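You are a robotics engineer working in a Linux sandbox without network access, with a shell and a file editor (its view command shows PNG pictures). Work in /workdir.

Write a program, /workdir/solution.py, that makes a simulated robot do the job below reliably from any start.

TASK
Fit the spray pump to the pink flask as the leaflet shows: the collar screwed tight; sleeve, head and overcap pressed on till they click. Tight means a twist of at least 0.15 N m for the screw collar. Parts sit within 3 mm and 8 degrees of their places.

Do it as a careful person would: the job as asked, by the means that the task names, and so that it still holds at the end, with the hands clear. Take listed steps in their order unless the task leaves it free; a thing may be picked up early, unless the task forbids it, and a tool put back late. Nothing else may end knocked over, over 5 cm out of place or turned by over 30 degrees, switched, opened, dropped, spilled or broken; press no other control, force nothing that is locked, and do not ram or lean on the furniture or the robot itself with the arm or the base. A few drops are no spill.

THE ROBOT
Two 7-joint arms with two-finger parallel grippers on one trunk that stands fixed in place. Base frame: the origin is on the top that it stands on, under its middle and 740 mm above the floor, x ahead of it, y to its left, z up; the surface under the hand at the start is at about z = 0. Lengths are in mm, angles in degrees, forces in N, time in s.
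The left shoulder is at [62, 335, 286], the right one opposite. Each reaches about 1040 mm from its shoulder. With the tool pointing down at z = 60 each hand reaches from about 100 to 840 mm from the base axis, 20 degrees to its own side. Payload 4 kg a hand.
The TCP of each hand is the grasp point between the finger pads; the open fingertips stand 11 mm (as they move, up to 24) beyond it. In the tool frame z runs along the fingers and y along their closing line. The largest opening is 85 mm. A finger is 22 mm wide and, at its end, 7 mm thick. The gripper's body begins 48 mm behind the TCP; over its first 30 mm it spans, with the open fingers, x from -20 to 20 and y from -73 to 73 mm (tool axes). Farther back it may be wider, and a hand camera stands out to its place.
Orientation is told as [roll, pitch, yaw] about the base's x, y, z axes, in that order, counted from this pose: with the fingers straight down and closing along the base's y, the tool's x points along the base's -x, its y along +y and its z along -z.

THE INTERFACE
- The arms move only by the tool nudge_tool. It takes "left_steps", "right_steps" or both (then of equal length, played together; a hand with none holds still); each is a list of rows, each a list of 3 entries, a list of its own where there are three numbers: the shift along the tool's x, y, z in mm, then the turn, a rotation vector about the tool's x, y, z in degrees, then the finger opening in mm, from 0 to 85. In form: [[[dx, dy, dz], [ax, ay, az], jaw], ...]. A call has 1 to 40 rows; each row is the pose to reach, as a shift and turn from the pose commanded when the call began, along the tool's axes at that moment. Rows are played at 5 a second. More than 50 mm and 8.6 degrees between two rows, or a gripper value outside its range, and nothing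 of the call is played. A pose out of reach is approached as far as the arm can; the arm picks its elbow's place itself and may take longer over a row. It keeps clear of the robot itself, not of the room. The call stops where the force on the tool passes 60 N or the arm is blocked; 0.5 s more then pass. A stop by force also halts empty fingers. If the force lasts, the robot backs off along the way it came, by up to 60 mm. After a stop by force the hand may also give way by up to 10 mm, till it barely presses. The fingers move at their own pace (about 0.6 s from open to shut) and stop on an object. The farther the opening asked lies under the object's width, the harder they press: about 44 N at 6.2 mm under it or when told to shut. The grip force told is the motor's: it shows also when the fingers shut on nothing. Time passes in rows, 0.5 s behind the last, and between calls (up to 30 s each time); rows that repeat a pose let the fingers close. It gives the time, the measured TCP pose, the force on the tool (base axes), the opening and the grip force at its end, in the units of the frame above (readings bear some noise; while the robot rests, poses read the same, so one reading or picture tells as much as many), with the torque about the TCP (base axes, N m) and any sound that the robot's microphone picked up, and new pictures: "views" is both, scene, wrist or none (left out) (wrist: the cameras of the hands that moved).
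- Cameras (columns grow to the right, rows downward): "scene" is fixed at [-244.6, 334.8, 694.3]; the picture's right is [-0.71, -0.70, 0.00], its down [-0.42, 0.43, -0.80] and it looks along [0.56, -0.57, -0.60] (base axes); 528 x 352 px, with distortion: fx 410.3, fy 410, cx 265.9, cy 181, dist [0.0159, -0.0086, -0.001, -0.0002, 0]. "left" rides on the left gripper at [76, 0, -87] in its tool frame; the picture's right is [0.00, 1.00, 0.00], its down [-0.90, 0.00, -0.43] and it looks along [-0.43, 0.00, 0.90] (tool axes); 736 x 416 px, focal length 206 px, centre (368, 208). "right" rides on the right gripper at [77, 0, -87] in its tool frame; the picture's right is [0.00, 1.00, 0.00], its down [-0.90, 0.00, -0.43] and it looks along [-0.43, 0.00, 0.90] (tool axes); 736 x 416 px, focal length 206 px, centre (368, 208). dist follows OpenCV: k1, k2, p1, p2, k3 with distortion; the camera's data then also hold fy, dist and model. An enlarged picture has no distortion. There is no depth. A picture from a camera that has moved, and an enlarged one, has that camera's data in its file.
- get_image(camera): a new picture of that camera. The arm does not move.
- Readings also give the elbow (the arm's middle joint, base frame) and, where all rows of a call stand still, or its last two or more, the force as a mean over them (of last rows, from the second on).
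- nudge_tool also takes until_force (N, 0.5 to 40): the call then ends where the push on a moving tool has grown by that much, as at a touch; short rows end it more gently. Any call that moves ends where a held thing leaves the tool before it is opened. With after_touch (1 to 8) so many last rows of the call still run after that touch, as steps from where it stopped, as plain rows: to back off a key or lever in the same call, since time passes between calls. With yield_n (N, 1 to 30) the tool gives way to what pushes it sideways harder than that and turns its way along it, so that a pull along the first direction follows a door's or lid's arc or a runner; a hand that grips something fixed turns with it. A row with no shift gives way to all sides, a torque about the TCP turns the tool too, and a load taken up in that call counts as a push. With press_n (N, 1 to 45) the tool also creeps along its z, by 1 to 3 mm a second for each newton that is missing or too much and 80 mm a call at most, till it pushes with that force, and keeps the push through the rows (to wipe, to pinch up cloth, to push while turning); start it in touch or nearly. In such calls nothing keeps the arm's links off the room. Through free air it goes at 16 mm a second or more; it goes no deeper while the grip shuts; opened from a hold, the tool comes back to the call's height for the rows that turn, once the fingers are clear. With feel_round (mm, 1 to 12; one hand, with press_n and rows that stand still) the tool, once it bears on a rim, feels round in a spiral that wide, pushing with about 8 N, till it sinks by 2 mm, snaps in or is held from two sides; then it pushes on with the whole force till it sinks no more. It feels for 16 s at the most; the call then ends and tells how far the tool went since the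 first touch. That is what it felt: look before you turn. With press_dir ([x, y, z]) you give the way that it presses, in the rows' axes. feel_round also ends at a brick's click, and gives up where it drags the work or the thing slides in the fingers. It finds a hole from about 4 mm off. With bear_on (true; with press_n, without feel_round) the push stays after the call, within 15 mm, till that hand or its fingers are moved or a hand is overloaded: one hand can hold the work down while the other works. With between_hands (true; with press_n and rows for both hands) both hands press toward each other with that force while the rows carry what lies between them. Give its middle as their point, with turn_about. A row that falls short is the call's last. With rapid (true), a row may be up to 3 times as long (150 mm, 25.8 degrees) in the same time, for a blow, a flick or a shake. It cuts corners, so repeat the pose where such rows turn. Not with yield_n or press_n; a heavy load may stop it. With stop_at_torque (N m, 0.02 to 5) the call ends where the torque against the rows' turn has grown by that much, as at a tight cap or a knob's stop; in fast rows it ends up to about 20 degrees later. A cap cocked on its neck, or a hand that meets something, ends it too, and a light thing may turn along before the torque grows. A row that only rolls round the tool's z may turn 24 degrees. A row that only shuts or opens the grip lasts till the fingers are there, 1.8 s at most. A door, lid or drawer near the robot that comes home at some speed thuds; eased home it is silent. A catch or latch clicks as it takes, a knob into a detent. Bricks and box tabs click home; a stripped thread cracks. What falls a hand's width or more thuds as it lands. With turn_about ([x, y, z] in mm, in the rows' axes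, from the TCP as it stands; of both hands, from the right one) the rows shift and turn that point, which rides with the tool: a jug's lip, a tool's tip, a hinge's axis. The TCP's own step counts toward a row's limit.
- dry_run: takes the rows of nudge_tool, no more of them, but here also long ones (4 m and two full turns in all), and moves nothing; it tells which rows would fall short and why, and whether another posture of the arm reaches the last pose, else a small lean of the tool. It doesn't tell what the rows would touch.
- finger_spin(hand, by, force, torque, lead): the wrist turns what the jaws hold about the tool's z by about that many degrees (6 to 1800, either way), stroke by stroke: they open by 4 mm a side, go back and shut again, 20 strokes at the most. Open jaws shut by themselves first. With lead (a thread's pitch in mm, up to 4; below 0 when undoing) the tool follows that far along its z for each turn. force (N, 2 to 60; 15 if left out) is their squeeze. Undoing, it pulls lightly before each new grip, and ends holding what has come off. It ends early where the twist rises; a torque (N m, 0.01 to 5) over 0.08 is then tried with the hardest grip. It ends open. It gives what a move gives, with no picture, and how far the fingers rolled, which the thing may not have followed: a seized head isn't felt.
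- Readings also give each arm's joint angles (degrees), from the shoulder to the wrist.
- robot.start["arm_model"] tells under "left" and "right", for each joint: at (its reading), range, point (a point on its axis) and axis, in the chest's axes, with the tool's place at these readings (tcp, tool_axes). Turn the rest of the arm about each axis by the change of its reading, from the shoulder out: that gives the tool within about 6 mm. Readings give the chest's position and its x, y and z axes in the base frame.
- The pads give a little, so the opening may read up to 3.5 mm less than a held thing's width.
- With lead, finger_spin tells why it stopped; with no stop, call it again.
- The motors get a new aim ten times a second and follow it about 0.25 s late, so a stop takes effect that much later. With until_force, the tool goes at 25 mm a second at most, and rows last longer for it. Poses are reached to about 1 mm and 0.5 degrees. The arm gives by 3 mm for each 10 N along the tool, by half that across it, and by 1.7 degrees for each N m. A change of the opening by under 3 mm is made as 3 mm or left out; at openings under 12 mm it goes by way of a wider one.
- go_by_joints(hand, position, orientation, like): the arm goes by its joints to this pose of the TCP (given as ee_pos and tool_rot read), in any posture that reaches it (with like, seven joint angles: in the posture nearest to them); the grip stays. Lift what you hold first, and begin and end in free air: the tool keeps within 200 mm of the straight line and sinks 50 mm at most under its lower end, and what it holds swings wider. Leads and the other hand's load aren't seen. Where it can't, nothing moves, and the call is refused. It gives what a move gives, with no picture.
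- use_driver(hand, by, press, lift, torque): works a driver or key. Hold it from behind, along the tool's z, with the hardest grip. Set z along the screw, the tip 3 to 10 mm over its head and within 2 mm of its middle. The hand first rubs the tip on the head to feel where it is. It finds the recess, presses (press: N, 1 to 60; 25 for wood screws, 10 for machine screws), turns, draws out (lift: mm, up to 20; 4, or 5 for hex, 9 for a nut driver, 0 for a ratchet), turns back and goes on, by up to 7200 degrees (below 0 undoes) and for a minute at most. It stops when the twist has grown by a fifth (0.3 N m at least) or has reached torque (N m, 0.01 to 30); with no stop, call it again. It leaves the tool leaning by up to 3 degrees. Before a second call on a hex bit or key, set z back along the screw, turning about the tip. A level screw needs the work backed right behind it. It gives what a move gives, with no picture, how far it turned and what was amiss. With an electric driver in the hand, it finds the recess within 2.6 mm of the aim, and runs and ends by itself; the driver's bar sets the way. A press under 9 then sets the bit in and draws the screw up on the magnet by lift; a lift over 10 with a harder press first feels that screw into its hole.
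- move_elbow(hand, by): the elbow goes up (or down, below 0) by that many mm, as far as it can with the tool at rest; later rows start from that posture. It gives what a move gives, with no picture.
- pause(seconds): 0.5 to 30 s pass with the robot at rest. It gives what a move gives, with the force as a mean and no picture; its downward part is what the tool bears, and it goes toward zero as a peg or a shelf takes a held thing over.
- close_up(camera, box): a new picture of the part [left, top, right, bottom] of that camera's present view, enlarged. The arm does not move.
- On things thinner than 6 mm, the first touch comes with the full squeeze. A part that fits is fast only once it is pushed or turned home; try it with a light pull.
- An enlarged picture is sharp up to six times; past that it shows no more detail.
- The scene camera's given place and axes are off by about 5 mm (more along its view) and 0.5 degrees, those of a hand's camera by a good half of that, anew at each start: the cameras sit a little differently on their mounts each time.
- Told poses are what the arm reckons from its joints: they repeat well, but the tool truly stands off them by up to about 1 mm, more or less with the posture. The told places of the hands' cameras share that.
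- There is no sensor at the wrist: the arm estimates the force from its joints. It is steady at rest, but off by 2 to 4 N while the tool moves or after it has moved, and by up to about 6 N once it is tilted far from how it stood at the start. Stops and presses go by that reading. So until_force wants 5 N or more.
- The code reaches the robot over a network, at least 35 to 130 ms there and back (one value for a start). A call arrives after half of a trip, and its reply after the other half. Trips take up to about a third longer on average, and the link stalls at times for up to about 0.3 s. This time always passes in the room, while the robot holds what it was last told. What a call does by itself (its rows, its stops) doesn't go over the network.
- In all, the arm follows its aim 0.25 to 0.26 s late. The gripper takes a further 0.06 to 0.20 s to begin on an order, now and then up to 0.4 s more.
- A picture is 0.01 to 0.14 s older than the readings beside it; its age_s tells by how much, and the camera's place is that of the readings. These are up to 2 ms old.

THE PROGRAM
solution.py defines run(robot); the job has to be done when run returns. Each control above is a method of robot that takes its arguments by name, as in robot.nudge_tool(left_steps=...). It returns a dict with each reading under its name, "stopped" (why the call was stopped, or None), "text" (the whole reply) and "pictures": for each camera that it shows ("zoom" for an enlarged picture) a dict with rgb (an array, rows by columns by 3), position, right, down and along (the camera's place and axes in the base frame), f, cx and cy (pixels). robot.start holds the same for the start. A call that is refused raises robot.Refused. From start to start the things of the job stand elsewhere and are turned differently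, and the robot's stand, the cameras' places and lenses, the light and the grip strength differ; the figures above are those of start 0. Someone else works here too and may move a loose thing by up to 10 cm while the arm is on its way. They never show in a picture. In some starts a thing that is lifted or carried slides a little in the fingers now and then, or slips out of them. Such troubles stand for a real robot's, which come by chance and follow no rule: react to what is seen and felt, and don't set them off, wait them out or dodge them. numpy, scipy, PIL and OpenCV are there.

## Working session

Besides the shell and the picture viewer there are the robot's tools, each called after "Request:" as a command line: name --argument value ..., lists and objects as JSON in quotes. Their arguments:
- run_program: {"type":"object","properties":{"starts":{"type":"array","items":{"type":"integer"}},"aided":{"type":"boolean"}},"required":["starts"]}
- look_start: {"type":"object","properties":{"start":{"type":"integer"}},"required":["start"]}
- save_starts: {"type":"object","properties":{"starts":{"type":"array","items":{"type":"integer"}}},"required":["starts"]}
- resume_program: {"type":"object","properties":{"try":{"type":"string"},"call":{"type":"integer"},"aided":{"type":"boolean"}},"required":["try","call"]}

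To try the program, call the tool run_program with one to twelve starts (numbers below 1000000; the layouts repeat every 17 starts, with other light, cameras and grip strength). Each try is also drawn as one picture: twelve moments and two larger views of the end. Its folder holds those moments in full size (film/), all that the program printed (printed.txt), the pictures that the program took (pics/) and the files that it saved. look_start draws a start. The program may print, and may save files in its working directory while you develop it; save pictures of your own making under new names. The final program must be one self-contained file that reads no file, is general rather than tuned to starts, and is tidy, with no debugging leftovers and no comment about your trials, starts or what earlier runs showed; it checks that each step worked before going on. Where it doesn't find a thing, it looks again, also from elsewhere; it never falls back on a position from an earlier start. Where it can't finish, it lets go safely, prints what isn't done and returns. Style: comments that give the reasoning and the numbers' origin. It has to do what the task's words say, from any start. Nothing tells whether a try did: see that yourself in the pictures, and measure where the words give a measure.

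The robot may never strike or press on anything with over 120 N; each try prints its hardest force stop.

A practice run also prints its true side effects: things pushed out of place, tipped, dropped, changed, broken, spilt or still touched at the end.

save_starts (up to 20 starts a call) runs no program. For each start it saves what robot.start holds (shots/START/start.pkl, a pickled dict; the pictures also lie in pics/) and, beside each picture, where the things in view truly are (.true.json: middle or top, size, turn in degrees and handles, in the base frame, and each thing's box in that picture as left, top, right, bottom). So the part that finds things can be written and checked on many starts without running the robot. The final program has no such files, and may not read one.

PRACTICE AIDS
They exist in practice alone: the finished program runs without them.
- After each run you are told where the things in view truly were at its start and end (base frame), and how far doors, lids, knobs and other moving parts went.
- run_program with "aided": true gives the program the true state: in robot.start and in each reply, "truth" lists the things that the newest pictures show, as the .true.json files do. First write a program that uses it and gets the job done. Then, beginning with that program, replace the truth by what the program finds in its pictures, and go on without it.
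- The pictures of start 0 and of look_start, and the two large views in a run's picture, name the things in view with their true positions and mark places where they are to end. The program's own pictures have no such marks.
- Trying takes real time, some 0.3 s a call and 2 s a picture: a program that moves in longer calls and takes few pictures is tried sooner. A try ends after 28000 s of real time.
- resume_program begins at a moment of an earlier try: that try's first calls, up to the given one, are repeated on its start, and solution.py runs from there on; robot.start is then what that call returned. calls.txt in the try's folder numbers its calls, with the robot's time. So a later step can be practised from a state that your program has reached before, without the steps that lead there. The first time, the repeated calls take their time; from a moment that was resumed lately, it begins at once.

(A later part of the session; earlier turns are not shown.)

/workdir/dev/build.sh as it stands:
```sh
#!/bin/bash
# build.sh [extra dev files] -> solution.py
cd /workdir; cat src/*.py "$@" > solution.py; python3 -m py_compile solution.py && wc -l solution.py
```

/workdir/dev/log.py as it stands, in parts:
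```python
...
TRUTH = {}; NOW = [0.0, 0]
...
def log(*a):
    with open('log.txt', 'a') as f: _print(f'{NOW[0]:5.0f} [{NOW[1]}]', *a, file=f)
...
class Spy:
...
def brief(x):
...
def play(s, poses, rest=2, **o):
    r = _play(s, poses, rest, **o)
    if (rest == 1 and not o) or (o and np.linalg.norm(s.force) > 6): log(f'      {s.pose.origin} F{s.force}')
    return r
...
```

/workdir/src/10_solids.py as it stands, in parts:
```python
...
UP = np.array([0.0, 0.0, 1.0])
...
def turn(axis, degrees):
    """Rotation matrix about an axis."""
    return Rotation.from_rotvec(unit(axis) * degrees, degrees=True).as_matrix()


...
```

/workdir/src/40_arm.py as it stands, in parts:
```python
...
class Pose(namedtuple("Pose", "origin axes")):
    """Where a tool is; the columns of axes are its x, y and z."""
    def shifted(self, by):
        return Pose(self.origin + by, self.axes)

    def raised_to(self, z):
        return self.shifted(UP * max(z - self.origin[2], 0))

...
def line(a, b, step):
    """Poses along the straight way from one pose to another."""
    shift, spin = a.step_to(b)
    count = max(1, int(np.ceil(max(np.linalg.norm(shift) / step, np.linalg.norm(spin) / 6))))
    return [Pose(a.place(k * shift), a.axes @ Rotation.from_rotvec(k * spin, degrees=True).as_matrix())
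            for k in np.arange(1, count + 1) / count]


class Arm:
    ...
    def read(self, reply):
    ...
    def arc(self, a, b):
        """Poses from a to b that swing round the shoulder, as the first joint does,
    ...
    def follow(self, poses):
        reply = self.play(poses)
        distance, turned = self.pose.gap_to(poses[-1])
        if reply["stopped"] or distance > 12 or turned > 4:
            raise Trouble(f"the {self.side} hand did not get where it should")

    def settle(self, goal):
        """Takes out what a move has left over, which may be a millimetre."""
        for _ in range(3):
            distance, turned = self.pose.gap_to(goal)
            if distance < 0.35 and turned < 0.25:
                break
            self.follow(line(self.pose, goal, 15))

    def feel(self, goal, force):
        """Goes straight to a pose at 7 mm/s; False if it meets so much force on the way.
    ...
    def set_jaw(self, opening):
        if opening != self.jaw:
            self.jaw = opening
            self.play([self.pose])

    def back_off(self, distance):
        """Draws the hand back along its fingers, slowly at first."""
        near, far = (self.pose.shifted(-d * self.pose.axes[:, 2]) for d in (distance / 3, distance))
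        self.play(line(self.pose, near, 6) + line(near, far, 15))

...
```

```bash
cd /workdir && cat src/30_sight.py src/37_parts.py; ls runs | tail -12
```

```text
# ---------------------------------------------------------------------------
# Fitting solids to pictures
# ---------------------------------------------------------------------------

# The edge response that a wrong fit collects in an ordinary picture.
CHANCE = 0.2


class View:
    """A picture with its camera; solids are the things known to hide others in it."""

    def __init__(self, rgb, eye, axes, focal, centre, solids=()):
        self.rgb, self.eye, self.axes = rgb, eye, axes
        self.focal, self.centre, self.solids = focal, np.array(centre, float), list(solids)
        self.table, self.cache = None, {}

    @staticmethod
    def of(picture):
        axes = np.column_stack([picture[name] for name in ("right", "down", "along")])
        # The camera's data count from the picture's corner, arrays from a pixel's middle.
        return View(np.asarray(picture["rgb"]), np.array(picture["position"], float), axes,
                    picture["f"], (picture["cx"] - 0.5, picture["cy"] - 0.5))

    def but(self, **changes):
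        view = copy.copy(self)
        view.__dict__.update(changes)
        return view

    def corrected(self, error):
        """With the camera shifted (mm) and turned (degrees) along its own axes."""
        spin = Rotation.from_rotvec(error[3:], degrees=True).as_matrix()
        return self.but(eye=self.eye + self.axes @ error[:3], axes=self.axes @ spin)

    def behind(self, solids):
        return self.but(solids=self.solids + list(solids))

    def repainted(self, rgb):
        return self.but(rgb=rgb, cache={})

    def project(self, points):
        q = (np.asarray(points, float) - self.eye) @ self.axes
        return q[..., :2] / np.maximum(q[..., 2:], 1.0) * self.focal + self.centre

    def ray(self, pixel):
        return unit((np.asarray(pixel) - self.centre) / self.focal @ self.axes[:, :2].T + self.axes[:, 2])

    def on_level(self, pixel, z):
        ray = self.ray(pixel)
        return self.eye + ray * (z - self.eye[2]) / np.minimum(ray[..., 2:], -1e-3)

    def scale(self, point):
        """Pixels to the millimetre at a point."""
        return self.focal / max((point - self.eye) @ self.axes[:, 2], 1.0)

    def holds(self, pixels, border=0):
        size = np.array(self.rgb.shape[1::-1])
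        return ((pixels >= border) & (pixels <= size - 1 - border)).all(-1)

    def hidden(self, points):
        out = np.zeros(len(points), bool)
        # The lines end short of the eye, which sits in the camera's own housing.
        ends = self.eye + 25 * unit(points - self.eye)
        for solid in self.solids:
            out |= solid.blocks(points, ends)
        return out

    def shrunk(self, by):
        key = ("shrunk", by)
        if key not in self.cache:
            h, w = self.rgb.shape[:2]
            whole = self.rgb[:h - h % by, :w - w % by].astype(np.float32)
            self.cache[key] = cv2.resize(whole, (w // by, h // by), interpolation=cv2.INTER_AREA), {}
        rgb, cache = self.cache[key]
        return self.but(rgb=rgb, cache=cache, focal=self.focal / by,
                        centre=(self.centre + 0.5) / by - 0.5)

    def edge_field(self):
        """Per pixel, the cosine and sine of twice the edge's direction, scaled to
        about 1 on any clear edge. A matching edge so counts for a fit, a crossing
        one against it, and clutter for nothing."""
        if "edges" not in self.cache:
            # The square root lifts the edges of dark things.
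            image = cv2.GaussianBlur(np.sqrt(self.rgb.astype(np.float32) + 4), (0, 0), 1.0)
            gx, gy = (cv2.Sobel(image, cv2.CV_32F, *d, scale=1 / 8) for d in ((1, 0), (0, 1)))
            xx, yy, xy = (gx * gx).sum(2), (gy * gy).sum(2), (gx * gy).sum(2)
            # Most of a picture is plain, so its median gradient is the grain.
            grain = 6 * np.median(xx + yy) + 0.03 ** 2
            peak = cv2.dilate(xx + yy, np.ones((5, 5), np.uint8)) + grain
            self.cache["edges"] = np.dstack([(xx - yy) / peak, 2 * xy / peak])
        return self.cache["edges"]


class Trace:
    """The edges of a piece as a view should show them."""

    def __init__(self, view, piece, spacing):
        points, tangents, outward, weight = piece.edges(view.eye, spacing)
        pixels = view.project(points)
        keep = view.holds(pixels, 2) & ~view.hidden(points + 0.3 * outward)
        self.view, self.piece = view, piece
        self.points, self.pixels = points[keep], pixels[keep]
        along = view.project(self.points + 0.1 * tangents[keep]) - self.pixels
        # An edge counts by the length that it shows, in mm.
        shown = np.linalg.norm(along, axis=1) / (0.1 * view.scale(piece.centre))
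        self.weight = weight[keep] * np.minimum(shown, 1) * spacing
        self.normals = unit(along[:, ::-1] * [1, -1])
        nx, ny = self.normals.T
        self.doubled = np.column_stack([nx * nx - ny * ny, 2 * nx * ny])

    def response(self, offsets):
        """How well the picture has each edge at these offsets (px) across it."""
        at = (self.pixels[:, None] + offsets[:, None] * self.normals[:, None]).astype(np.float32)
        field = cv2.remap(self.view.edge_field(), at, None, cv2.INTER_LINEAR)
        return (field * self.doubled[:, None]).sum(2)

    def misses(self, reach):
        """How far off (px) the best edge within reach lies, and how clear it is."""
        offsets = np.arange(-reach - 0.5, reach + 0.6, 0.5)
        response = self.response(offsets)
        best = 1 + np.argmax((response * np.exp(-0.5 * (offsets / reach) ** 2))[:, 1:-1], axis=1)
        before, peak, after = (response[np.arange(len(best)), best + i] for i in (-1, 0, 1))
        between = (after - before) / np.maximum(4 * peak - 2 * before - 2 * after, 1e-3)
        return offsets[best] + 0.5 * np.clip(between, -1, 1), np.maximum(peak, 0)

    def shift_scores(self, reach):
        """The summed response for every shift of the whole trace by up to reach px."""
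        field = np.pad(self.view.edge_field(), ((reach, reach), (reach, reach), (0, 0)))
        scores = np.zeros((2 * reach + 1, 2 * reach + 1), np.float32)
        factors = (self.doubled * self.weight[:, None]).astype(np.float32)
        for (u, v), factor in zip(np.rint(self.pixels).astype(int), factors):
            scores += field[v:v + 2 * reach + 1, u:u + 2 * reach + 1] @ factor
        return cv2.GaussianBlur(scores, (0, 0), 0.7)


def at_scale(view, piece, millimetres):
    """The view, shrunk till a pixel spans about so much at the piece."""
    return view.shrunk(max(1, int(round(view.scale(piece.centre) * millimetres))))


def spacing_for(piece):
    return float(np.clip(piece.size / 35, 0.5, 1.2))


def scores(views, piece, shifts, coarse=0.35, slack=0.0):
    """How well all views together show a piece at each of the shifts. It works on
    pixels that are coarse mm wide, and forgives each view an error of slack mm."""
    total = np.zeros(len(shifts))
    for view in views:
        view = at_scale(view, piece, coarse)
        trace = Trace(view, piece, 1.3 * spacing_for(piece))
        moves = view.project(piece.centre + shifts) - view.project(piece.centre)
        reach = int(np.abs(moves).max()) + 2
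        at = (moves + reach).astype(np.float32)[:, None]
        table = trace.shift_scores(reach)
        if slack:
            table = cv2.dilate(table, disc(view, piece.centre, 2 * slack))
        total += np.concatenate([cv2.remap(table, chunk, None, cv2.INTER_LINEAR)[:, 0]
                                 for chunk in np.array_split(at, len(at) // 30000 + 1)])
        total -= CHANCE * trace.weight.sum()
    return total


def search(views, piece, shifts, coarse=0.35):
    """The piece at the best of the shifts, and its score."""
    total = scores(views, piece, shifts, coarse)
    return piece.shifted(shifts[np.argmax(total)]), total.max()


def refine(scene, spread, start=None, reaches=(0.9, 0.6, 0.4, 0.3, 0.3)):
    """Gauss-Newton fit of some numbers to the edges in the pictures.

    scene(numbers) gives pairs of a view and a piece. The numbers are expected
    at zero, give or take the spread; reaches are in mm.
    """
    spread = np.asarray(spread, float)
    x = np.zeros(len(spread)) if start is None else np.array(start, float)
    for reach in reaches:
        normal, pull = np.diag(spread ** -2), -x * spread ** -2
        varied = [scene(x + 0.01 * step) for step in np.eye(len(x))]
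        for i, (view, piece) in enumerate(scene(x)):
            small = at_scale(view, piece, 0.15)
            trace = Trace(small, piece, spacing_for(piece))
            if not len(trace.points):
                continue
            scale = small.scale(piece.centre)
            miss, clear = trace.misses(max(reach * scale, 1.5))
            miss /= scale
            base, slopes = view.project(trace.points), []
            for other_view, other in (pairs[i] for pairs in varied):
                moved = other_view.project(piece.carry(trace.points, other))
                slopes.append(((moved - base) * trace.normals).sum(1))
            slopes = np.array(slopes).T / (0.01 * view.scale(piece.centre))
            # A millimetre of clear edge is good to about 0.4 mm; strays fade out.
            weight = trace.weight * clear / (1 + (2 * miss / reach) ** 2) / 0.4 ** 2
            normal += slopes.T @ (slopes * weight[:, None])
            pull += slopes.T @ (miss * weight)
        x += np.linalg.solve(normal, pull)
    return x


def support(views, piece):
    """The share of a piece's edges that the views show, and a score for comparing
    poses, in which an edge that is missing counts against."""
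    found = expected = 0.0
    for view in views:
        small = at_scale(view, piece, 0.2)
        trace = Trace(small, piece, spacing_for(piece))
        if len(trace.points):
            slack = max(0.2 * small.scale(piece.centre), 0.8)
            found += trace.weight @ trace.response(np.linspace(-slack, slack, 5)).max(1)
            expected += trace.weight.sum()
    return found / max(expected, 8.0), found - 1.5 * CHANCE * expected


def nudged(piece, x, axes=np.eye(3)):
    """The piece, shifted by x[:3] along the axes, and tipped about its middle: by x[3]
    about the third axis, as far as that lies across it, and by x[4] the other way."""
    across = np.cross(piece.axis, axes[:, 2])
    across = unit(across) if np.linalg.norm(across) > 1e-3 else axes[:, 0]
    tip = x[3] * np.cross(across, piece.axis) + x[4] * across
    axis = Rotation.from_rotvec(tip, degrees=True).apply(piece.axis)
    return Piece(piece.shape, piece.centre + axes @ x[:3] - piece.shape.middle * axis, axis)


def grid(*spans, step):
    ranges = [np.linspace(-span, span, 2 * int(span / step) + 1) * (span >= step) for span in spans]
    return np.stack(np.meshgrid(*ranges), -1).reshape(-1, len(spans))


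def blobs(view, part, wood):
    """Where the part's colour shows, as pairs of a misfit in size and a point.
    Whatever lies on the view's solids is left out, and wood may bear the part."""
    height, width = view.rgb.shape[:2]
    if "covered" not in view.cache:
        pixels = np.stack(np.meshgrid(np.arange(2, width, 4), np.arange(2, height, 4)), -1)
        covered = view.hidden(view.on_level(pixels.reshape(-1, 2), 1)).reshape(pixels.shape[:2])
        covered = cv2.dilate(covered.astype(np.uint8), np.ones((3, 3), np.uint8))
        view.cache["covered"] = cv2.resize(covered, (width, height), interpolation=cv2.INTER_NEAREST) > 0
    mask = (coloured(view, part.colour) & ~view.cache["covered"]).astype(np.uint8)
    # Close the gaps between the spring's turns, then wipe out the fringes of edges.
    brush = disc(view, view.on_level((width / 2, height / 2), 0), 2.5)
    mask = cv2.morphologyEx(cv2.morphologyEx(mask, cv2.MORPH_CLOSE, brush), cv2.MORPH_OPEN, brush)
    _, labels, stats, middles = cv2.connectedComponentsWithStats(mask)
    ground = coloured(view, "table") | coloured(view, "wood")
    shape, found = part.shape, []
    for label, (area, pixel) in enumerate(zip(stats[1:, cv2.CC_STAT_AREA], middles[1:]), 1):
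        above = min(shape.radius, shape.middle)
        sight = view.on_level(pixel, np.arange(100, above, -1.0)[:, None])
        borne = [box.distance(sight - above * UP) < 0 for box in wood]
        point = sight[np.argmax(np.any(borne + [np.arange(len(sight)) == len(sight) - 1], axis=0))]
        size = area / view.scale(point) ** 2 * (view.ray(pixel) @ view.axes[:, 2])
        misfit = abs(np.log(size / np.sqrt(shape.area * np.pi * shape.radius ** 2)))
        # A part has table or wood all round it. Shade and glare, which have no colour
        # either, lie against something else.
        near = cv2.dilate((labels == label).astype(np.uint8), brush)
        rim = cv2.dilate(near, brush, iterations=2) > near
        misfit += (4 if part.colour in PALE else 1) * (1 - ground[rim].sum() / (rim.sum() + 1))
        if misfit < 3:
            found.append((misfit, point))
    return found


def sightings(views, parts, wood, within):
    """For each part, the places within a box where it may be, the likeliest first."""
    seen = {part: [(misfit, point) for view in views for misfit, point in blobs(view, part, wood)
                   if within.distance(point) < 0] for part in parts}
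    places = {}
    # The plainest parts choose first, and the others are unlikely to lie in the same place.
    for part in sorted(parts, key=lambda part: (PALE.get(part.colour, 0),
                                                min((misfit for misfit, _ in seen[part]), default=0))):
        found = [(misfit + 2 * any(np.linalg.norm((point - spots[0])[:2]) < other.shape.radius + 8
                                   for other, spots in places.items() if spots), point)
                 for misfit, point in seen[part]]
        places[part] = []
        for _, point in sorted(found, key=lambda entry: entry[0]):
            if all(np.linalg.norm(point - known) > 20 for known in places[part]):
                places[part].append(point)
    return places


def for_fitting(part, view, point):
    """The view to fit a part in. For the spring, its thin wire is made into a solid."""
    if part is not SPRING:
        return view
    image = cv2.GaussianBlur(np.sqrt(view.rgb.astype(np.float32) + 4), (0, 0), 1.0)
    brush = disc(view, point, 2.6)
    thin = cv2.morphologyEx(image, cv2.MORPH_CLOSE, brush) - cv2.morphologyEx(image, cv2.MORPH_OPEN, brush)
    return view.repainted((14 * np.tanh(np.linalg.norm(thin, axis=2, keepdims=True) / 4)) ** 2 * np.ones(3))


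def settled(views, piece, tips):
    """A piece that is about right, fitted to the views. tips tells by how many degrees
    it may be off: turned about the vertical, and tipped."""
    reach = max(piece.size / 2 * np.radians(max(tips)), 0.5)
    for reaches in ((reach, 0.7 * reach), (0.7, 0.5, 0.4, 0.3)):
        piece, _ = search(views, piece, grid(2, 2, 2, step=0.3))
        piece = nudged(piece, refine(lambda x: [(view, nudged(piece, x)) for view in views],
                                     [2, 2, 2, *tips], reaches=reaches))
    return piece


Answer = namedtuple("Answer", "score support piece")


def recognise(part, views, point, levels):
    """How the part lies near a point, with its lowest spot on one of the levels: the
    best answer, and then the one that has it turned end for end."""
    shape = part.shape
    views = [for_fitting(part, view, point) for view in views]
    coarse = float(np.clip(Piece(shape, point).size / 45, 0.35, 0.9))

    def answer(piece, tips):
        piece = settled(views, piece, tips)
        share, score = support(views, piece)
        # A part that stands or lies flat is likelier than one that leans.
        return Answer(score + 0.12 * abs(score) * (tips[1] < 1), share, piece), tips

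    def answers(axes, tips):
        tried = []
        for axis in axes:
            piece = Piece(shape, point - shape.middle * axis, axis)
            for drop in np.array(levels) - piece.rings(24)[:, 2].min():
                tried.append(search(views, piece.shifted(drop * UP), grid(18, 18, 0, step=coarse), coarse))
        return [answer(piece, tips) for piece, _ in sorted(tried, key=lambda entry: -entry[1])[:4]]

    found = answers([UP, -UP], (0.02, 0.02))
    if max(entry.support for entry, _ in found) < 0.6:
        found += answers([heading(bearing) for bearing in range(0, 360, 8)], (5, 0.02))
        found += answers([heading(bearing, elevation) for elevation in range(-83, 84, 11)
                          for bearing in np.arange(0, 360, 11 / np.cos(np.radians(elevation)))], (6, 6))
    best, tips = max(found, key=lambda entry: entry[0].score)
    flipped, _ = answer(best.piece.flipped(), tips)
    return sorted([best, flipped], key=lambda entry: -entry.score)


def colour_share(part, views, piece):
    """How much of what shows of a piece has the part's colour, or glares."""
    shape, shares = piece.shape, []
    middles = Shape(np.column_stack([(shape.start + shape.end) / 2 + 0.2 * shape.normal, shape.weight]))
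    points = Piece(middles, piece.foot, piece.axis).rings(24)
    for view in views:
        mask = coloured(view, part.colour) | (view.rgb.min(2) > 225)
        values, inside = sampled(view, mask, points)
        shares += list(values[inside & ~view.behind([piece]).hidden(points)])
    return np.mean(shares) if shares else 0.0


def fit_in_hand(views, held, tool, stack):
    """Fits a held part and the pieces under it to the same pictures, so that the
    cameras' errors drop out of the way from the one to the other.

    The first view is the holding hand's own, tool has that hand's axes, and the
    stack ends with the piece that the part goes onto. Gives the held piece, its
    support, and by how much that last piece stands off its place.
    """
    def showing(view, piece, pieces):
        return view.behind(other for other in pieces if other is not piece)

    offsets = []
    for view in views:
        shifts = grid(4, 4, 0, step=0.25) @ view.axes.T
        total = sum(scores([showing(view, piece, stack + [held])], piece, shifts) for piece in stack)
        offsets.append(shifts[np.argmax(total - 1.5 * (shifts ** 2).sum(1))])
    views = [view.but(eye=view.eye + offsets[0] - offset) for view, offset in zip(views, offsets)]

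    # Between flat pads it can only slide along them, and tip about their closing line.
    axes = tool[:, [2, 0, 1]]
    slides = grid(14, 10, 1.1, step=max(held.shape.detail, 0.2)) @ axes.T
    tried = []
    for tip in (0, 2, 4, 7, 10, 14, 18, 24, 30, 37, 45):
        for sign in {1, -1 if tip else 1}:
            piece = nudged(held, np.array([0, 0, 0, sign * tip, 0]), axes)
            total = (scores(views[:1], piece, slides, held.shape.detail) - 0.3 * np.linalg.norm(slides, axis=1)
                     + scores(views[1:], piece, slides, held.shape.detail, slack=0.5))
            tried.append((total.max() - 0.15 * tip - 3 * (tip > 0), piece.shifted(slides[np.argmax(total)])))
    held = max(tried, key=lambda entry: entry[0])[1]

    def scene(x):
        piece = nudged(held, x, axes)
        under = [other.shifted(offsets[0] + x[5:8] + [*x[8:10], 0] * np.array(other is stack[-1]))
                 for other in stack]
        pairs = []
        for view, shift in zip(views, x[10:].reshape(-1, 3)):
            view = view.but(eye=view.eye + shift)
            pairs += [(showing(view, each, [piece] + under), each) for each in [piece] + under]
        return pairs

    spread = [2, 2, 0.5, 1.5, 0.5] + [1, 1, 0.7] + [0.2, 0.2] + [0.2] * 3 + [1] * 3 * (len(views) - 1)
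    x = refine(scene, spread, reaches=np.minimum([1.2, 0.9, 0.6, 0.4, 0.3, 0.3], 3.5 * held.shape.detail))
    pairs = scene(x)[::len(stack) + 1]
    piece = pairs[0][1]
    return piece, support([view for view, _ in pairs], piece)[0], offsets[0] + x[5:8] + [*x[8:10], 0]


def nozzle_in(view, piece):
    """How dark the darkest spot at the nozzle's height is on the side of the head
    that faces the camera, from 0 to 1, and its bearing."""
    piece, _ = search([view], piece, grid(2, 2, 0, step=0.1) @ view.axes.T, coarse=0.15)
    bearings = azimuth(view.eye - piece.foot) + np.arange(-75, 76)
    ring = HEAD.shape.radius * np.array([heading(bearing) for bearing in bearings])
    spot, plain = (np.mean([sampled(view, view.rgb.mean(2), piece.at(h) + ring)[0] for h in heights], axis=0)
                   for heights in ((9.3, 10, 10.7), (6, 7)))
    # The nozzle is 2.6 mm wide, which makes 23 degrees.
    dark = np.convolve(np.clip(1 - spot / (plain + 1), 0, 1), np.hanning(33) / 16, "same")
    return dark.max(), bearings[np.argmax(dark)]
017_start15
017_start4
017_start9
018_start15
019_start0
019_start1
019_start11
019_start12
019_start2
019_start3
019_start5
019_start7
```

```bash
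cd /workdir && for s in 0 3; do grep -n "install sleeve" runs/019_start$s/log.txt | head -2; done; t=$(grep "install sleeve" runs/019_start0/log.txt | awk '{print $1}'); dev/L 019_start0 $t 99999 | head -60
```

```text
159:  853 [564] install sleeve -> None    T[300.0, -100.0, 106.0] tilt0 z[95.0, 117.0] cpu5
287: 1639 [991] install sleeve -> None    T[350.0, 50.0, 106.0] tilt0 z[95.0, 117.0] cpu5
 853 [564] inspect sleeve -> <[300.35 -99.59 94.36] ax[0 0 1.]> T[300, -100, 106] tilt0 z[95, 117] 
 853 [564] install sleeve -> None T[300, -100, 106] tilt0 z[95, 117] cpu5
 868 [573] examine head [197.59 32.21 7 ] -> <[200.86 32.26 0 ] ax[0 0 1.]> T[201, 32, 7] tilt0 z[0, 14] yaw-144.0 
 896 [590] take head G(right held<[0 0 26.47] ax[0 0 -1.]> spin336 open23) -> None w12.9 ([200.9 32.1 64.2] t0.1 y66) T[201, 32, 44] tilt0 z[37, 51] yaw-145.0 
 899 [592] carry right [24] 17.00 -> ([299.57 -99.93 154.5 ] t0.3 y45) 
 908 [601] align right head -> ([300.65 -100.54 153.46] t0.6 y45) now([299.3 -99.4 171 ] t0.5 y45) held<[0.29 -0.53 26.95] ax[0.01 0 -1 ]> T[299, -99, 151] tilt0 z[144, 158] yaw-165.0 
 919 [609] slip right -> 0.42 
 920 [610] [301.1 -100.1 158.9] F[0.3 1.1 7.8]
 921 [611] [300.9 -100.1 157.4] F[0.5 0.4 12.2]
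 922 [612] [301.4 -99.7 156.7] F[1.9 1.7 13.2]
 922 [613] [301.3 -99.5 155.6] F[1 -0.1 17.8]
 924 [614] [301.1 -100.1 155.5] F[1.7 0.5 10 ]
 924 [614] insert right head ([300.65 -100.54 153.46] t0.6 y45) -> True at[301.1 -100.1 155.5] F[1.7 0.5 10 ] T[301, -100, 135] tilt0 z[128, 143] yaw-165.0 
 934 [622] inspect head -> <[300.6 -99.4 129.39] ax[0.01 0.03 1 ]> T[301, -100, 136] tilt2 z[129, 144] yaw-165.0 
 942 [628] label_side -> 179.80 
 944 [631] nozzle_in -> [0.31 -249.74] T[301, -100, 136] tilt2 z[129, 144] yaw-165.0 
 948 [634] nozzle_in -> [0.67 105.21] T[301, -100, 136] tilt2 z[129, 144] yaw-165.0 
 948 [634] nozzle <[300.6 -99.4 129.39] ax[0.01 0.03 1 ]> 179.80 -> 105.21 T[301, -100, 136] tilt2 z[129, 144] yaw-165.0 
 960 [644] reach_down head <[300.6 -99.4 129.39] ax[0.01 0.03 1 ]> 23.00 4 -> right T[301, -100, 136] tilt2 z[129, 144] yaw-165.0 
 971 [651] nozzle_in -> [0.73 -180.53] T[301, -100, 138] tilt1 z[130, 145] yaw-89.0 
 971 [651] nozzle <[300.6 -99.4 129.39] ax[0.01 0.03 1 ]> 179.80 -> -180.53 T[301, -100, 138] tilt1 z[130, 145] yaw-89.0 
 985 [663] reach_down head <[300.6 -99.4 129.39] ax[0.01 0.03 1 ]> 0 16.18 -> right T[301, -100, 138] tilt1 z[130, 145] yaw-89.0 
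 986 [664] [301.1 -99.2 168.3] F[0.4 0 4.5]
 986 [665] [301 -99.2 168 ] F[-0.5 0 10.2]
 988 [666] [301.1 -98.3 167.6] F[-0.6 -0.6 11 ]
 988 [667] [301.9 -98 166 ] F[0.1 1.3 15.1]
 989 [668] [301.7 -97.9 164.9] F[-1.6 2.3 17.6]
 990 [669] [301.5 -98.4 163.8] F[-1.6 0.3 19.5]
 991 [670] [301.4 -98.6 161.9] F[0.1 0.6 23 ]
 992 [671] [301.2 -98.3 161.7] F[1.2 2.2 25.3]
 993 [672] ! nudge_tool heard: snap
 993 [672] [300.8 -99.3 157.5] F[0.9 0.9 22.2]
 994 [673] [300 -100.1 159 ] F[0.2 0.2 12.9]
 996 [674] press head <[300.6 -99.4 129.39] ax[0.01 0.03 1 ]> -> None T[301, -99, 131] tilt2 z[123, 138] yaw-90.0 
 1002 [680] inspect head -> <[300.49 -98.7 123.75] ax[-0.01 0.03 1 ]> T[301, -99, 131] tilt2 z[123, 138] yaw-90.0 
 1002 [680] install head -> None T[301, -99, 131] tilt2 z[123, 138] yaw-90.0 cpu5
 1010 [686] examine overcap [376.35 -172.27 19 ] -> <[381.84 -176.52 0 ] ax[-0 0 1.]> T[382, -177, 21] tilt0 z[0, 41] 
 1033 [702] take overcap G(right held<[0 0 49.14] ax[0 0 -1.]> spin294 open47) -> None w36.7 ([382 -176.2 87.2] t0.4 y24) T[382, -176, 58] tilt0 z[37, 78] 
 1036 [704] carry right [24] 44.00 -> ([300.17 -99.51 155.6 ] t0.4 y45) 
 1046 [713] align right overcap -> ([300.34 -99.98 154.9 ] t0.3 y45) now([299.7 -99.2 198.5] t0.3 y45) held<[0.2 -0.48 49.96] ax[-0 -0 -1.]> T[299, -99, 169] tilt0 z[149, 190] 
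 1059 [721] slip right -> 0.30 
 1063 [723] insert right overcap ([300.34 -99.98 154.9 ] t0.3 y45) -> True at[300.3 -99.7 154.7] F[0.3 0.2 2.4] T[300, -100, 126] tilt0 z[105, 146] 
 1072 [731] inspect overcap -> <[299.59 -99.29 104.82] ax[0 0 1.]> T[300, -100, 125] tilt0 z[105, 146] 
 1088 [743] reach_down overcap <[299.59 -99.29 104.82] ax[0 0 1.]> 10 43.08 -> right T[300, -100, 125] tilt0 z[105, 146] 
 1089 [744] [300 -98.3 170.1] F[0.6 1.4 0.8]
 1090 [745] [300.2 -98.1 169.9] F[0.4 0.5 5.2]
 1091 [746] [300.3 -98 169.7] F[0.1 0.3 11.8]
 1092 [747] [300.6 -97.9 169.6] F[-0.6 -0.1 17.3]
 1093 [748] [300.7 -97.9 169.5] F[-1.2 -0.7 21.7]
 1094 [749] ! nudge_tool heard: snap
 1094 [749] [300.3 -98.2 168.2] F[-0.4 -0.2 25.4]
 1095 [750] [300.1 -98.4 168.5] F[1.5 1.8 9.6]
 1097 [751] press overcap <[299.59 -99.29 104.82] ax[0 0 1.]> -> None T[300, -100, 124] tilt0 z[104, 145] 
 1103 [757] inspect overcap -> <[299.88 -99.47 103.53] ax[0 0.01 1 ]> T[300, -100, 124] tilt0 z[104, 145] 
 1103 [757] install overcap -> None T[300, -100, 124] tilt0 z[104, 145] cpu5
 1112 [761] withdraw seal -> None T[301, -100, 105] tilt0 z[100, 110] 
 1112 [761] END cpu 54.77505554
```

```bash
cd /workdir
cat > dev/xturn.py <<'EOF'

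def run(robot):
    robot = Spy(robot)
    r = robot.nudge_tool(right_steps=[[[0,0,0],[0,0,0],23]]*2, views='both')
    st = dict(r); robot.start = st
    if 'left' not in st['pictures']: st['pictures']['left'] = st['pictures']['right']
    arm = Arm(robot, 'right')
    def T():
        r = robot.get_image(camera='scene'); robot.get_image(camera='right')
        return [(n, TRUTH[n]['centre'], TRUTH[n]['tilt'], TRUTH[n].get('yaw'), TRUTH[n]['foot_top_z']) for n in TRUTH if any(k in n for k in ('head', 'piston', 'flask', 'body'))]
    log(T(), brief(arm.pose))
    axes = turn(UP, 45) @ np.diag([1., -1, -1])
    top = Pose(np.array([301.0, -99.2, 128 + 24.2 + 60]), axes)
    arm.follow(line(arm.pose, arm.pose.raised_to(230), 20)); arm.follow(arm.arc(arm.pose, top.raised_to(arm.pose.origin[2]))); arm.follow(line(arm.pose, top, 20)); arm.settle(top)
    goal = top.shifted(-60 * UP)
    log('feel', arm.feel(goal, 8)); arm.settle(goal)
    arm.set_jaw(9); log('w', arm.opening)
    for k in range(8):
        r = arm.play([Pose(arm.pose.origin, turn(UP, by) @ arm.pose.axes) for by in (3, 6, 9)])
        log(brief(arm.pose), r['right_wrist_torque'], arm.force)
        if k % 4 == 3: log(T())
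    arm.set_jaw(23); arm.back_off(45); log(T())
    # light pull
    arm.feel(Pose(goal.origin, arm.pose.axes), 8); arm.set_jaw(9)
    for k in range(3):
        arm.play([arm.pose.shifted(1.0 * UP)]); log(brief(arm.pose), arm.force); log(T())
    arm.set_jaw(23); arm.back_off(45); log(T())
EOF
dev/build.sh dev/log.py dev/xturn.py; sed -n 676,684p runs/019_start0/calls.txt | cut -c1-150
```

```text
2294 solution.py
676 998.3 s nudge_tool
677 998.4 s close_up
678 998.5 s dry_run
679 1002.3 s nudge_tool
680 1002.3 s close_up
681 1002.8 s dry_run
682 1005.1 s nudge_tool
683 1005.2 s close_up
684 1005.4 s dry_run
```

Request:
resume_program --try "019_start0" --call 680 --aided true

```text
start 0: the program ran to its end; ended at 1067 s after 54 calls; force stops 0; side effects: none; picture: runs/020_start0/film.png
truly, at the start (base frame, mm): neck seal middle [237.0, 129.0, 5.0], turned 41.0 degrees; pump body middle [302.0, 201.0, 54.0], turned -82.0 degrees; pump spring middle [330.0, -210.0, 9.0], turned -87.0 degrees; pump piston middle [320.0, 64.0, 30.0], turned -82.0 degrees; screw collar middle [236.0, -340.0, 13.0], turned -33.0 degrees; collar sleeve middle [236.0, -462.0, 11.0], turned -110.0 degrees; spray head middle [201.0, 32.0, 7.0], turned -144.0 degrees; spray overcap middle [382.0, -177.0, 21.0], turned 67.0 degrees; leaflet middle [569.0, -53.0, 133.0], turned -88.0 degrees; square spray flask middle [300.0, -100.0, 58.0], turned -90.0 degrees; closure holder middle [290.0, -320.0, 9.0], turned -90.0 degrees; pump holder middle [311.0, 134.0, 41.0], turned -82.0 degrees
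truly, at the end (base frame, mm): pump spring middle [300.0, -100.0, 95.0], turned -20.0 degrees; screw collar middle [300.0, -100.0, 107.0], turned 153.0 degrees; collar sleeve middle [300.0, -100.0, 106.0], turned -30.0 degrees; spray head middle [300.0, -100.0, 131.0], turned -18.0 degrees; spray overcap middle [382.0, -177.0, 21.0], turned 67.0 degrees; square spray flask middle [300.0, -100.0, 58.0], turned -89.0 degrees; leaflet middle [569.0, -53.0, 133.0], turned -88.0 degrees; closure holder middle [290.0, -320.0, 9.0], turned -90.0 degrees; pump holder middle [311.0, 134.0, 41.0], turned -83.0 degrees
```

```bash
cd /workdir && W=330 dev/L 020_start0
```

```text
 1004 [3] [('pump body', [300, -100, 66], 0, -110, [20, 112]), ('pump piston', [301, -99, 118], 0, -26, [104, 132]), ('spray head', [301, -99, 131], 2, -90, [123, 138]), ('square spray flask', [300, -100, 58], 0, -89, [8, 108])] ([443.3 -4.5 175.8] t0.0 y150)
 1027 [15] feel True
 1032 [19] w 12.9
 1033 [20] ([300.5 -99.4 152.9] t0.4 y54) [0.14, 0.17, 0.19] [0.9 -0.8 2.6]
 1035 [21] ([300.4 -99.3 152.5] t0.5 y63) [-0.18, 0.06, 0.24] [0 0.8 3.3]
 1036 [22] ([301 -99.9 152.8] t0.2 y72) [-0.15, 0.25, 0.19] [0.9 0.6 0.6]
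 1038 [23] ([300.9 -99.9 153 ] t0.3 y81) [-0.35, 0, 0.14] [-0.7 2.4 1.8]
 1038 [25] [('pump body', [300, -100, 66], 0, -110, [20, 112]), ('pump piston', [301, -99, 118], 0, -26, [104, 132]), ('spray head', [301, -100, 131], 3, -54, [123, 138]), ('square spray flask', [300, -100, 58], 0, -89, [8, 108])]
 1040 [26] ([301.2 -99 152.5] t0.2 y90) [-0.02, -0.01, 0.19] [-0.9 -0.6 1.1]
 1041 [27] ([300.8 -99.1 152.7] t0.2 y99) [-0.13, -0.07, 0.18] [-0.5 0.6 1.6]
 1043 [28] ([300.8 -99.2 152.9] t0.2 y108) [-0.12, -0.09, 0.17] [-0.9 1.1 0 ]
 1044 [29] ([300.7 -99.2 152.6] t0.2 y117) [0.04, 0.26, 0.19] [1.9 0.2 0.7]
 1044 [31] [('pump body', [300, -100, 66], 0, -110, [20, 112]), ('pump piston', [301, -99, 118], 0, -26, [104, 132]), ('spray head', [300, -99, 130], 3, -18, [123, 138]), ('square spray flask', [300, -100, 58], 0, -89, [8, 108])]
 1048 [35] [('pump body', [300, -100, 66], 0, -110, [20, 112]), ('pump piston', [301, -99, 118], 0, -26, [104, 132]), ('spray head', [301, -99, 131], 2, -18, [124, 138]), ('square spray flask', [300, -100, 58], 0, -89, [8, 108])]
 1061 [42] ([301.4 -98.6 153.3] t0.2 y116) [0.3 0.3 2.5]
 1061 [44] [('pump body', [300, -100, 66], 0, -110, [20, 112]), ('pump piston', [301, -99, 118], 0, -26, [104, 132]), ('spray head', [301, -99, 132], 2, -18, [124, 139]), ('square spray flask', [300, -100, 58], 0, -89, [8, 108])]
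 1062 [45] ([301.3 -98.7 154.1] t0.2 y116) [1 -0.4 2.2]
 1062 [47] [('pump body', [300, -100, 66], 0, -110, [20, 112]), ('pump piston', [301, -99, 118], 0, -26, [104, 132]), ('spray head', [301, -99, 133], 2, -18, [125, 140]), ('square spray flask', [300, -100, 58], 0, -89, [8, 108])]
 1064 [48] ([301.2 -98.7 155 ] t0.3 y116) [-0.2 0.7 1.9]
 1064 [50] [('pump body', [300, -100, 66], 0, -110, [20, 112]), ('pump piston', [301, -99, 118], 0, -26, [104, 132]), ('spray head', [301, -99, 134], 2, -18, [126, 141]), ('square spray flask', [300, -100, 58], 0, -89, [8, 108])]
 1067 [54] [('pump body', [300, -100, 66], 0, -110, [20, 112]), ('pump piston', [301, -99, 118], 0, -26, [104, 132]), ('spray head', [300, -100, 131], 2, -18, [124, 138]), ('square spray flask', [300, -100, 58], 0, -89, [8, 108])]
```

```bash
cd /workdir && python3 - <<'EOF'
s=open('dev/xturn.py').read()
i=s.index("    for k in range(8):"); 
s=s[:i]+'''    def T():
        TRUTH.clear(); robot.get_image(camera='scene'); robot.get_image(camera='right')
        return [(n[-6:], TRUTH[n]['foot_top_z']) for n in TRUTH if any(k in n for k in ('head', 'piston', 'flask', 'body', 'collar'))]
    log(arm.force)
    for k in range(8):
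        arm.play([arm.pose.shifted(1.0 * UP)]); log(brief(arm.pose), arm.force, T())
    arm.set_jaw(23); log(T()); arm.back_off(45); log(T())
'''
open('dev/xpull.py','w').write(s)
EOF
dev/build.sh dev/log.py dev/xpull.py
```

```text
2291 solution.py
```

Request:
resume_program --try "019_start0" --call 680 --aided true

```text
start 0: the program ran to its end; ended at 1044 s after 47 calls; force stops 0; side effects: none; picture: runs/021_start0/film.png
truly, at the start (base frame, mm): neck seal middle [237.0, 129.0, 5.0], turned 41.0 degrees; pump body middle [302.0, 201.0, 54.0], turned -82.0 degrees; pump spring middle [330.0, -210.0, 9.0], turned -87.0 degrees; pump piston middle [320.0, 64.0, 30.0], turned -82.0 degrees; screw collar middle [236.0, -340.0, 13.0], turned -33.0 degrees; collar sleeve middle [236.0, -462.0, 11.0], turned -110.0 degrees; spray head middle [201.0, 32.0, 7.0], turned -144.0 degrees; spray overcap middle [382.0, -177.0, 21.0], turned 67.0 degrees; leaflet middle [569.0, -53.0, 133.0], turned -88.0 degrees; square spray flask middle [300.0, -100.0, 58.0], turned -90.0 degrees; closure holder middle [290.0, -320.0, 9.0], turned -90.0 degrees; pump holder middle [311.0, 134.0, 41.0], turned -82.0 degrees
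truly, at the end (base frame, mm): screw collar middle [300.0, -100.0, 107.0], turned 152.0 degrees; collar sleeve middle [300.0, -100.0, 106.0], turned -30.0 degrees; spray head middle [300.0, -100.0, 131.0], turned -89.0 degrees; spray overcap middle [382.0, -177.0, 21.0], turned 67.0 degrees; square spray flask middle [300.0, -100.0, 58.0], turned -90.0 degrees; leaflet middle [569.0, -53.0, 133.0], turned -88.0 degrees; closure holder middle [290.0, -320.0, 9.0], turned -90.0 degrees; pump holder middle [311.0, 134.0, 41.0], turned -83.0 degrees
```

```bash
cd /workdir && W=260 dev/L 021_start0
```

```text
 1004 [3] [('spray head', [301, -99, 131], 2, -90, [123, 138]), ('square spray flask', [300, -100, 58], 0, -89, [8, 108])] ([443.3 -4.7 175.5] t0.0 y150)
 1027 [15] feel True
 1030 [17] w 12.9
 1030 [17] [1.1 -0.8 2.6]
 1031 [20] ([301.1 -99.1 153.2] t0.1 y45) [1.1 -0.8 2.9] [('collar', [95, 120]), ('sleeve', [95, 117]), ('y head', [124, 139]), (' flask', [8, 108])]
 1032 [23] ([301 -99.3 154 ] t0.1 y45) [-0.4 0.8 2 ] [('collar', [95, 120]), ('sleeve', [95, 117]), ('y head', [125, 140]), (' flask', [8, 108])]
 1033 [26] ([300.7 -99.2 154.8] t0.1 y45) [0.4 0.5 2.4] [('collar', [95, 120]), ('sleeve', [95, 117]), ('y head', [126, 141]), (' flask', [8, 108])]
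 1035 [29] ([300.8 -99.2 155.8] t0.1 y45) [-0.5 0.3 1.1] [('collar', [95, 120]), ('sleeve', [95, 117]), ('y head', [127, 142]), (' flask', [8, 108])]
 1036 [32] ([300.8 -99.3 157 ] t0.1 y45) [0.4 0.6 0.1] [('collar', [95, 120]), ('sleeve', [95, 118]), ('y head', [128, 143]), (' flask', [8, 109])]
 1037 [35] ([300.9 -99.3 157.5] t0.1 y45) [-0.7 0.1 -0.3] [('collar', [96, 121]), ('sleeve', [96, 118]), ('y head', [129, 144]), (' flask', [9, 109])]
 1038 [38] ([300.7 -99.4 159 ] t0.1 y45) [-0.9 -0.5 -0.2] [('collar', [97, 122]), ('sleeve', [97, 120]), ('y head', [130, 145]), (' flask', [10, 111])]
 1040 [41] ([300.7 -99.4 159.5] t0.1 y45) [-0.6 -0.1 0 ] [('collar', [98, 123]), ('sleeve', [98, 120]), ('y head', [131, 146]), (' flask', [11, 111])]
 1041 [44] [('collar', [95, 120]), ('sleeve', [95, 117]), ('y head', [124, 138]), (' flask', [8, 108])]
 1043 [47] [('collar', [95, 120]), ('sleeve', [95, 117]), ('y head', [124, 138]), (' flask', [8, 108])]
```

```bash
cd /workdir && python3 - <<'EOF'
s=open('dev/xpull.py').read()
s=s.replace("    log(arm.force)\n","    arm.follow([Pose(arm.pose.origin, turn(UP, by) @ arm.pose.axes) for by in range(6, 121, 6)]); log(arm.force)\n")
open('dev/xpull.py','w').write(s)
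EOF
dev/build.sh dev/log.py dev/xpull.py
```

```text
2291 solution.py
```

Request:
resume_program --try "019_start0" --call 680 --aided true

```text
start 0: the program ran to its end; ended at 1050 s after 50 calls; force stops 0; side effects: none; picture: runs/022_start0/film.png
truly, at the start (base frame, mm): neck seal middle [237.0, 129.0, 5.0], turned 41.0 degrees; pump body middle [302.0, 201.0, 54.0], turned -82.0 degrees; pump spring middle [330.0, -210.0, 9.0], turned -87.0 degrees; pump piston middle [320.0, 64.0, 30.0], turned -82.0 degrees; screw collar middle [236.0, -340.0, 13.0], turned -33.0 degrees; collar sleeve middle [236.0, -462.0, 11.0], turned -110.0 degrees; spray head middle [201.0, 32.0, 7.0], turned -144.0 degrees; spray overcap middle [382.0, -177.0, 21.0], turned 67.0 degrees; leaflet middle [569.0, -53.0, 133.0], turned -88.0 degrees; square spray flask middle [300.0, -100.0, 58.0], turned -90.0 degrees; closure holder middle [290.0, -320.0, 9.0], turned -90.0 degrees; pump holder middle [311.0, 134.0, 41.0], turned -82.0 degrees
truly, at the end (base frame, mm): screw collar middle [300.0, -100.0, 107.0], turned 152.0 degrees; collar sleeve middle [300.0, -100.0, 106.0], turned -31.0 degrees; spray head middle [300.0, -100.0, 131.0], turned 29.0 degrees; spray overcap middle [382.0, -177.0, 21.0], turned 67.0 degrees; square spray flask middle [300.0, -100.0, 58.0], turned -90.0 degrees; leaflet middle [569.0, -53.0, 133.0], turned -88.0 degrees; closure holder middle [290.0, -320.0, 9.0], turned -90.0 degrees; pump holder middle [311.0, 134.0, 41.0], turned -83.0 degrees
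```

```bash
cd /workdir && W=260 dev/L 022_start0
```

```text
 1004 [3] [('spray head', [301, -99, 131], 2, -90, [123, 138]), ('square spray flask', [300, -100, 58], 0, -89, [8, 108])] ([443.3 -4.7 175.5] t0.0 y150)
 1027 [15] feel True
 1032 [19] w 13.3
 1037 [20] [0.4 1.2 -0.4]
 1038 [23] ([301.1 -99.4 153.4] t0.3 y165) [-0.6 1.2 -0.2] [('collar', [95, 120]), ('sleeve', [95, 117]), ('y head', [125, 140]), (' flask', [8, 108])]
 1039 [26] ([301 -99.5 154.4] t0.3 y165) [0 0.6 0.7] [('collar', [95, 120]), ('sleeve', [95, 117]), ('y head', [126, 141]), (' flask', [8, 108])]
 1040 [29] ([300.9 -99.5 155.5] t0.3 y165) [-1 -0.2 0.3] [('collar', [95, 120]), ('sleeve', [95, 117]), ('y head', [127, 142]), (' flask', [8, 108])]
 1042 [32] ([300.9 -99.6 156 ] t0.3 y165) [-0.3 0 -0.9] [('collar', [95, 120]), ('sleeve', [95, 117]), ('y head', [127, 142]), (' flask', [8, 108])]
 1043 [35] ([301.5 -98.8 156.9] t0.3 y165) [0 -0.2 0 ] [('collar', [95, 121]), ('sleeve', [95, 118]), ('y head', [128, 143]), (' flask', [8, 109])]
 1044 [38] ([301.3 -98.9 157.6] t0.3 y165) [1.3 0.2 -1.1] [('collar', [95, 121]), ('sleeve', [95, 119]), ('y head', [129, 144]), (' flask', [9, 110])]
 1046 [41] ([301 -99.2 158.4] t0.4 y165) [1.3 -0.9 -1.4] [('collar', [96, 122]), ('sleeve', [96, 120]), ('y head', [130, 145]), (' flask', [10, 111])]
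 1047 [44] ([301.1 -99.1 159.7] t0.4 y165) [1.3 1 -0.9] [('collar', [97, 123]), ('sleeve', [97, 121]), ('y head', [131, 146]), (' flask', [11, 112])]
 1048 [47] [('collar', [95, 120]), ('sleeve', [95, 117]), ('y head', [123, 138]), (' flask', [8, 108])]
 1050 [50] [('collar', [95, 120]), ('sleeve', [95, 117]), ('y head', [123, 138]), (' flask', [8, 108])]
```

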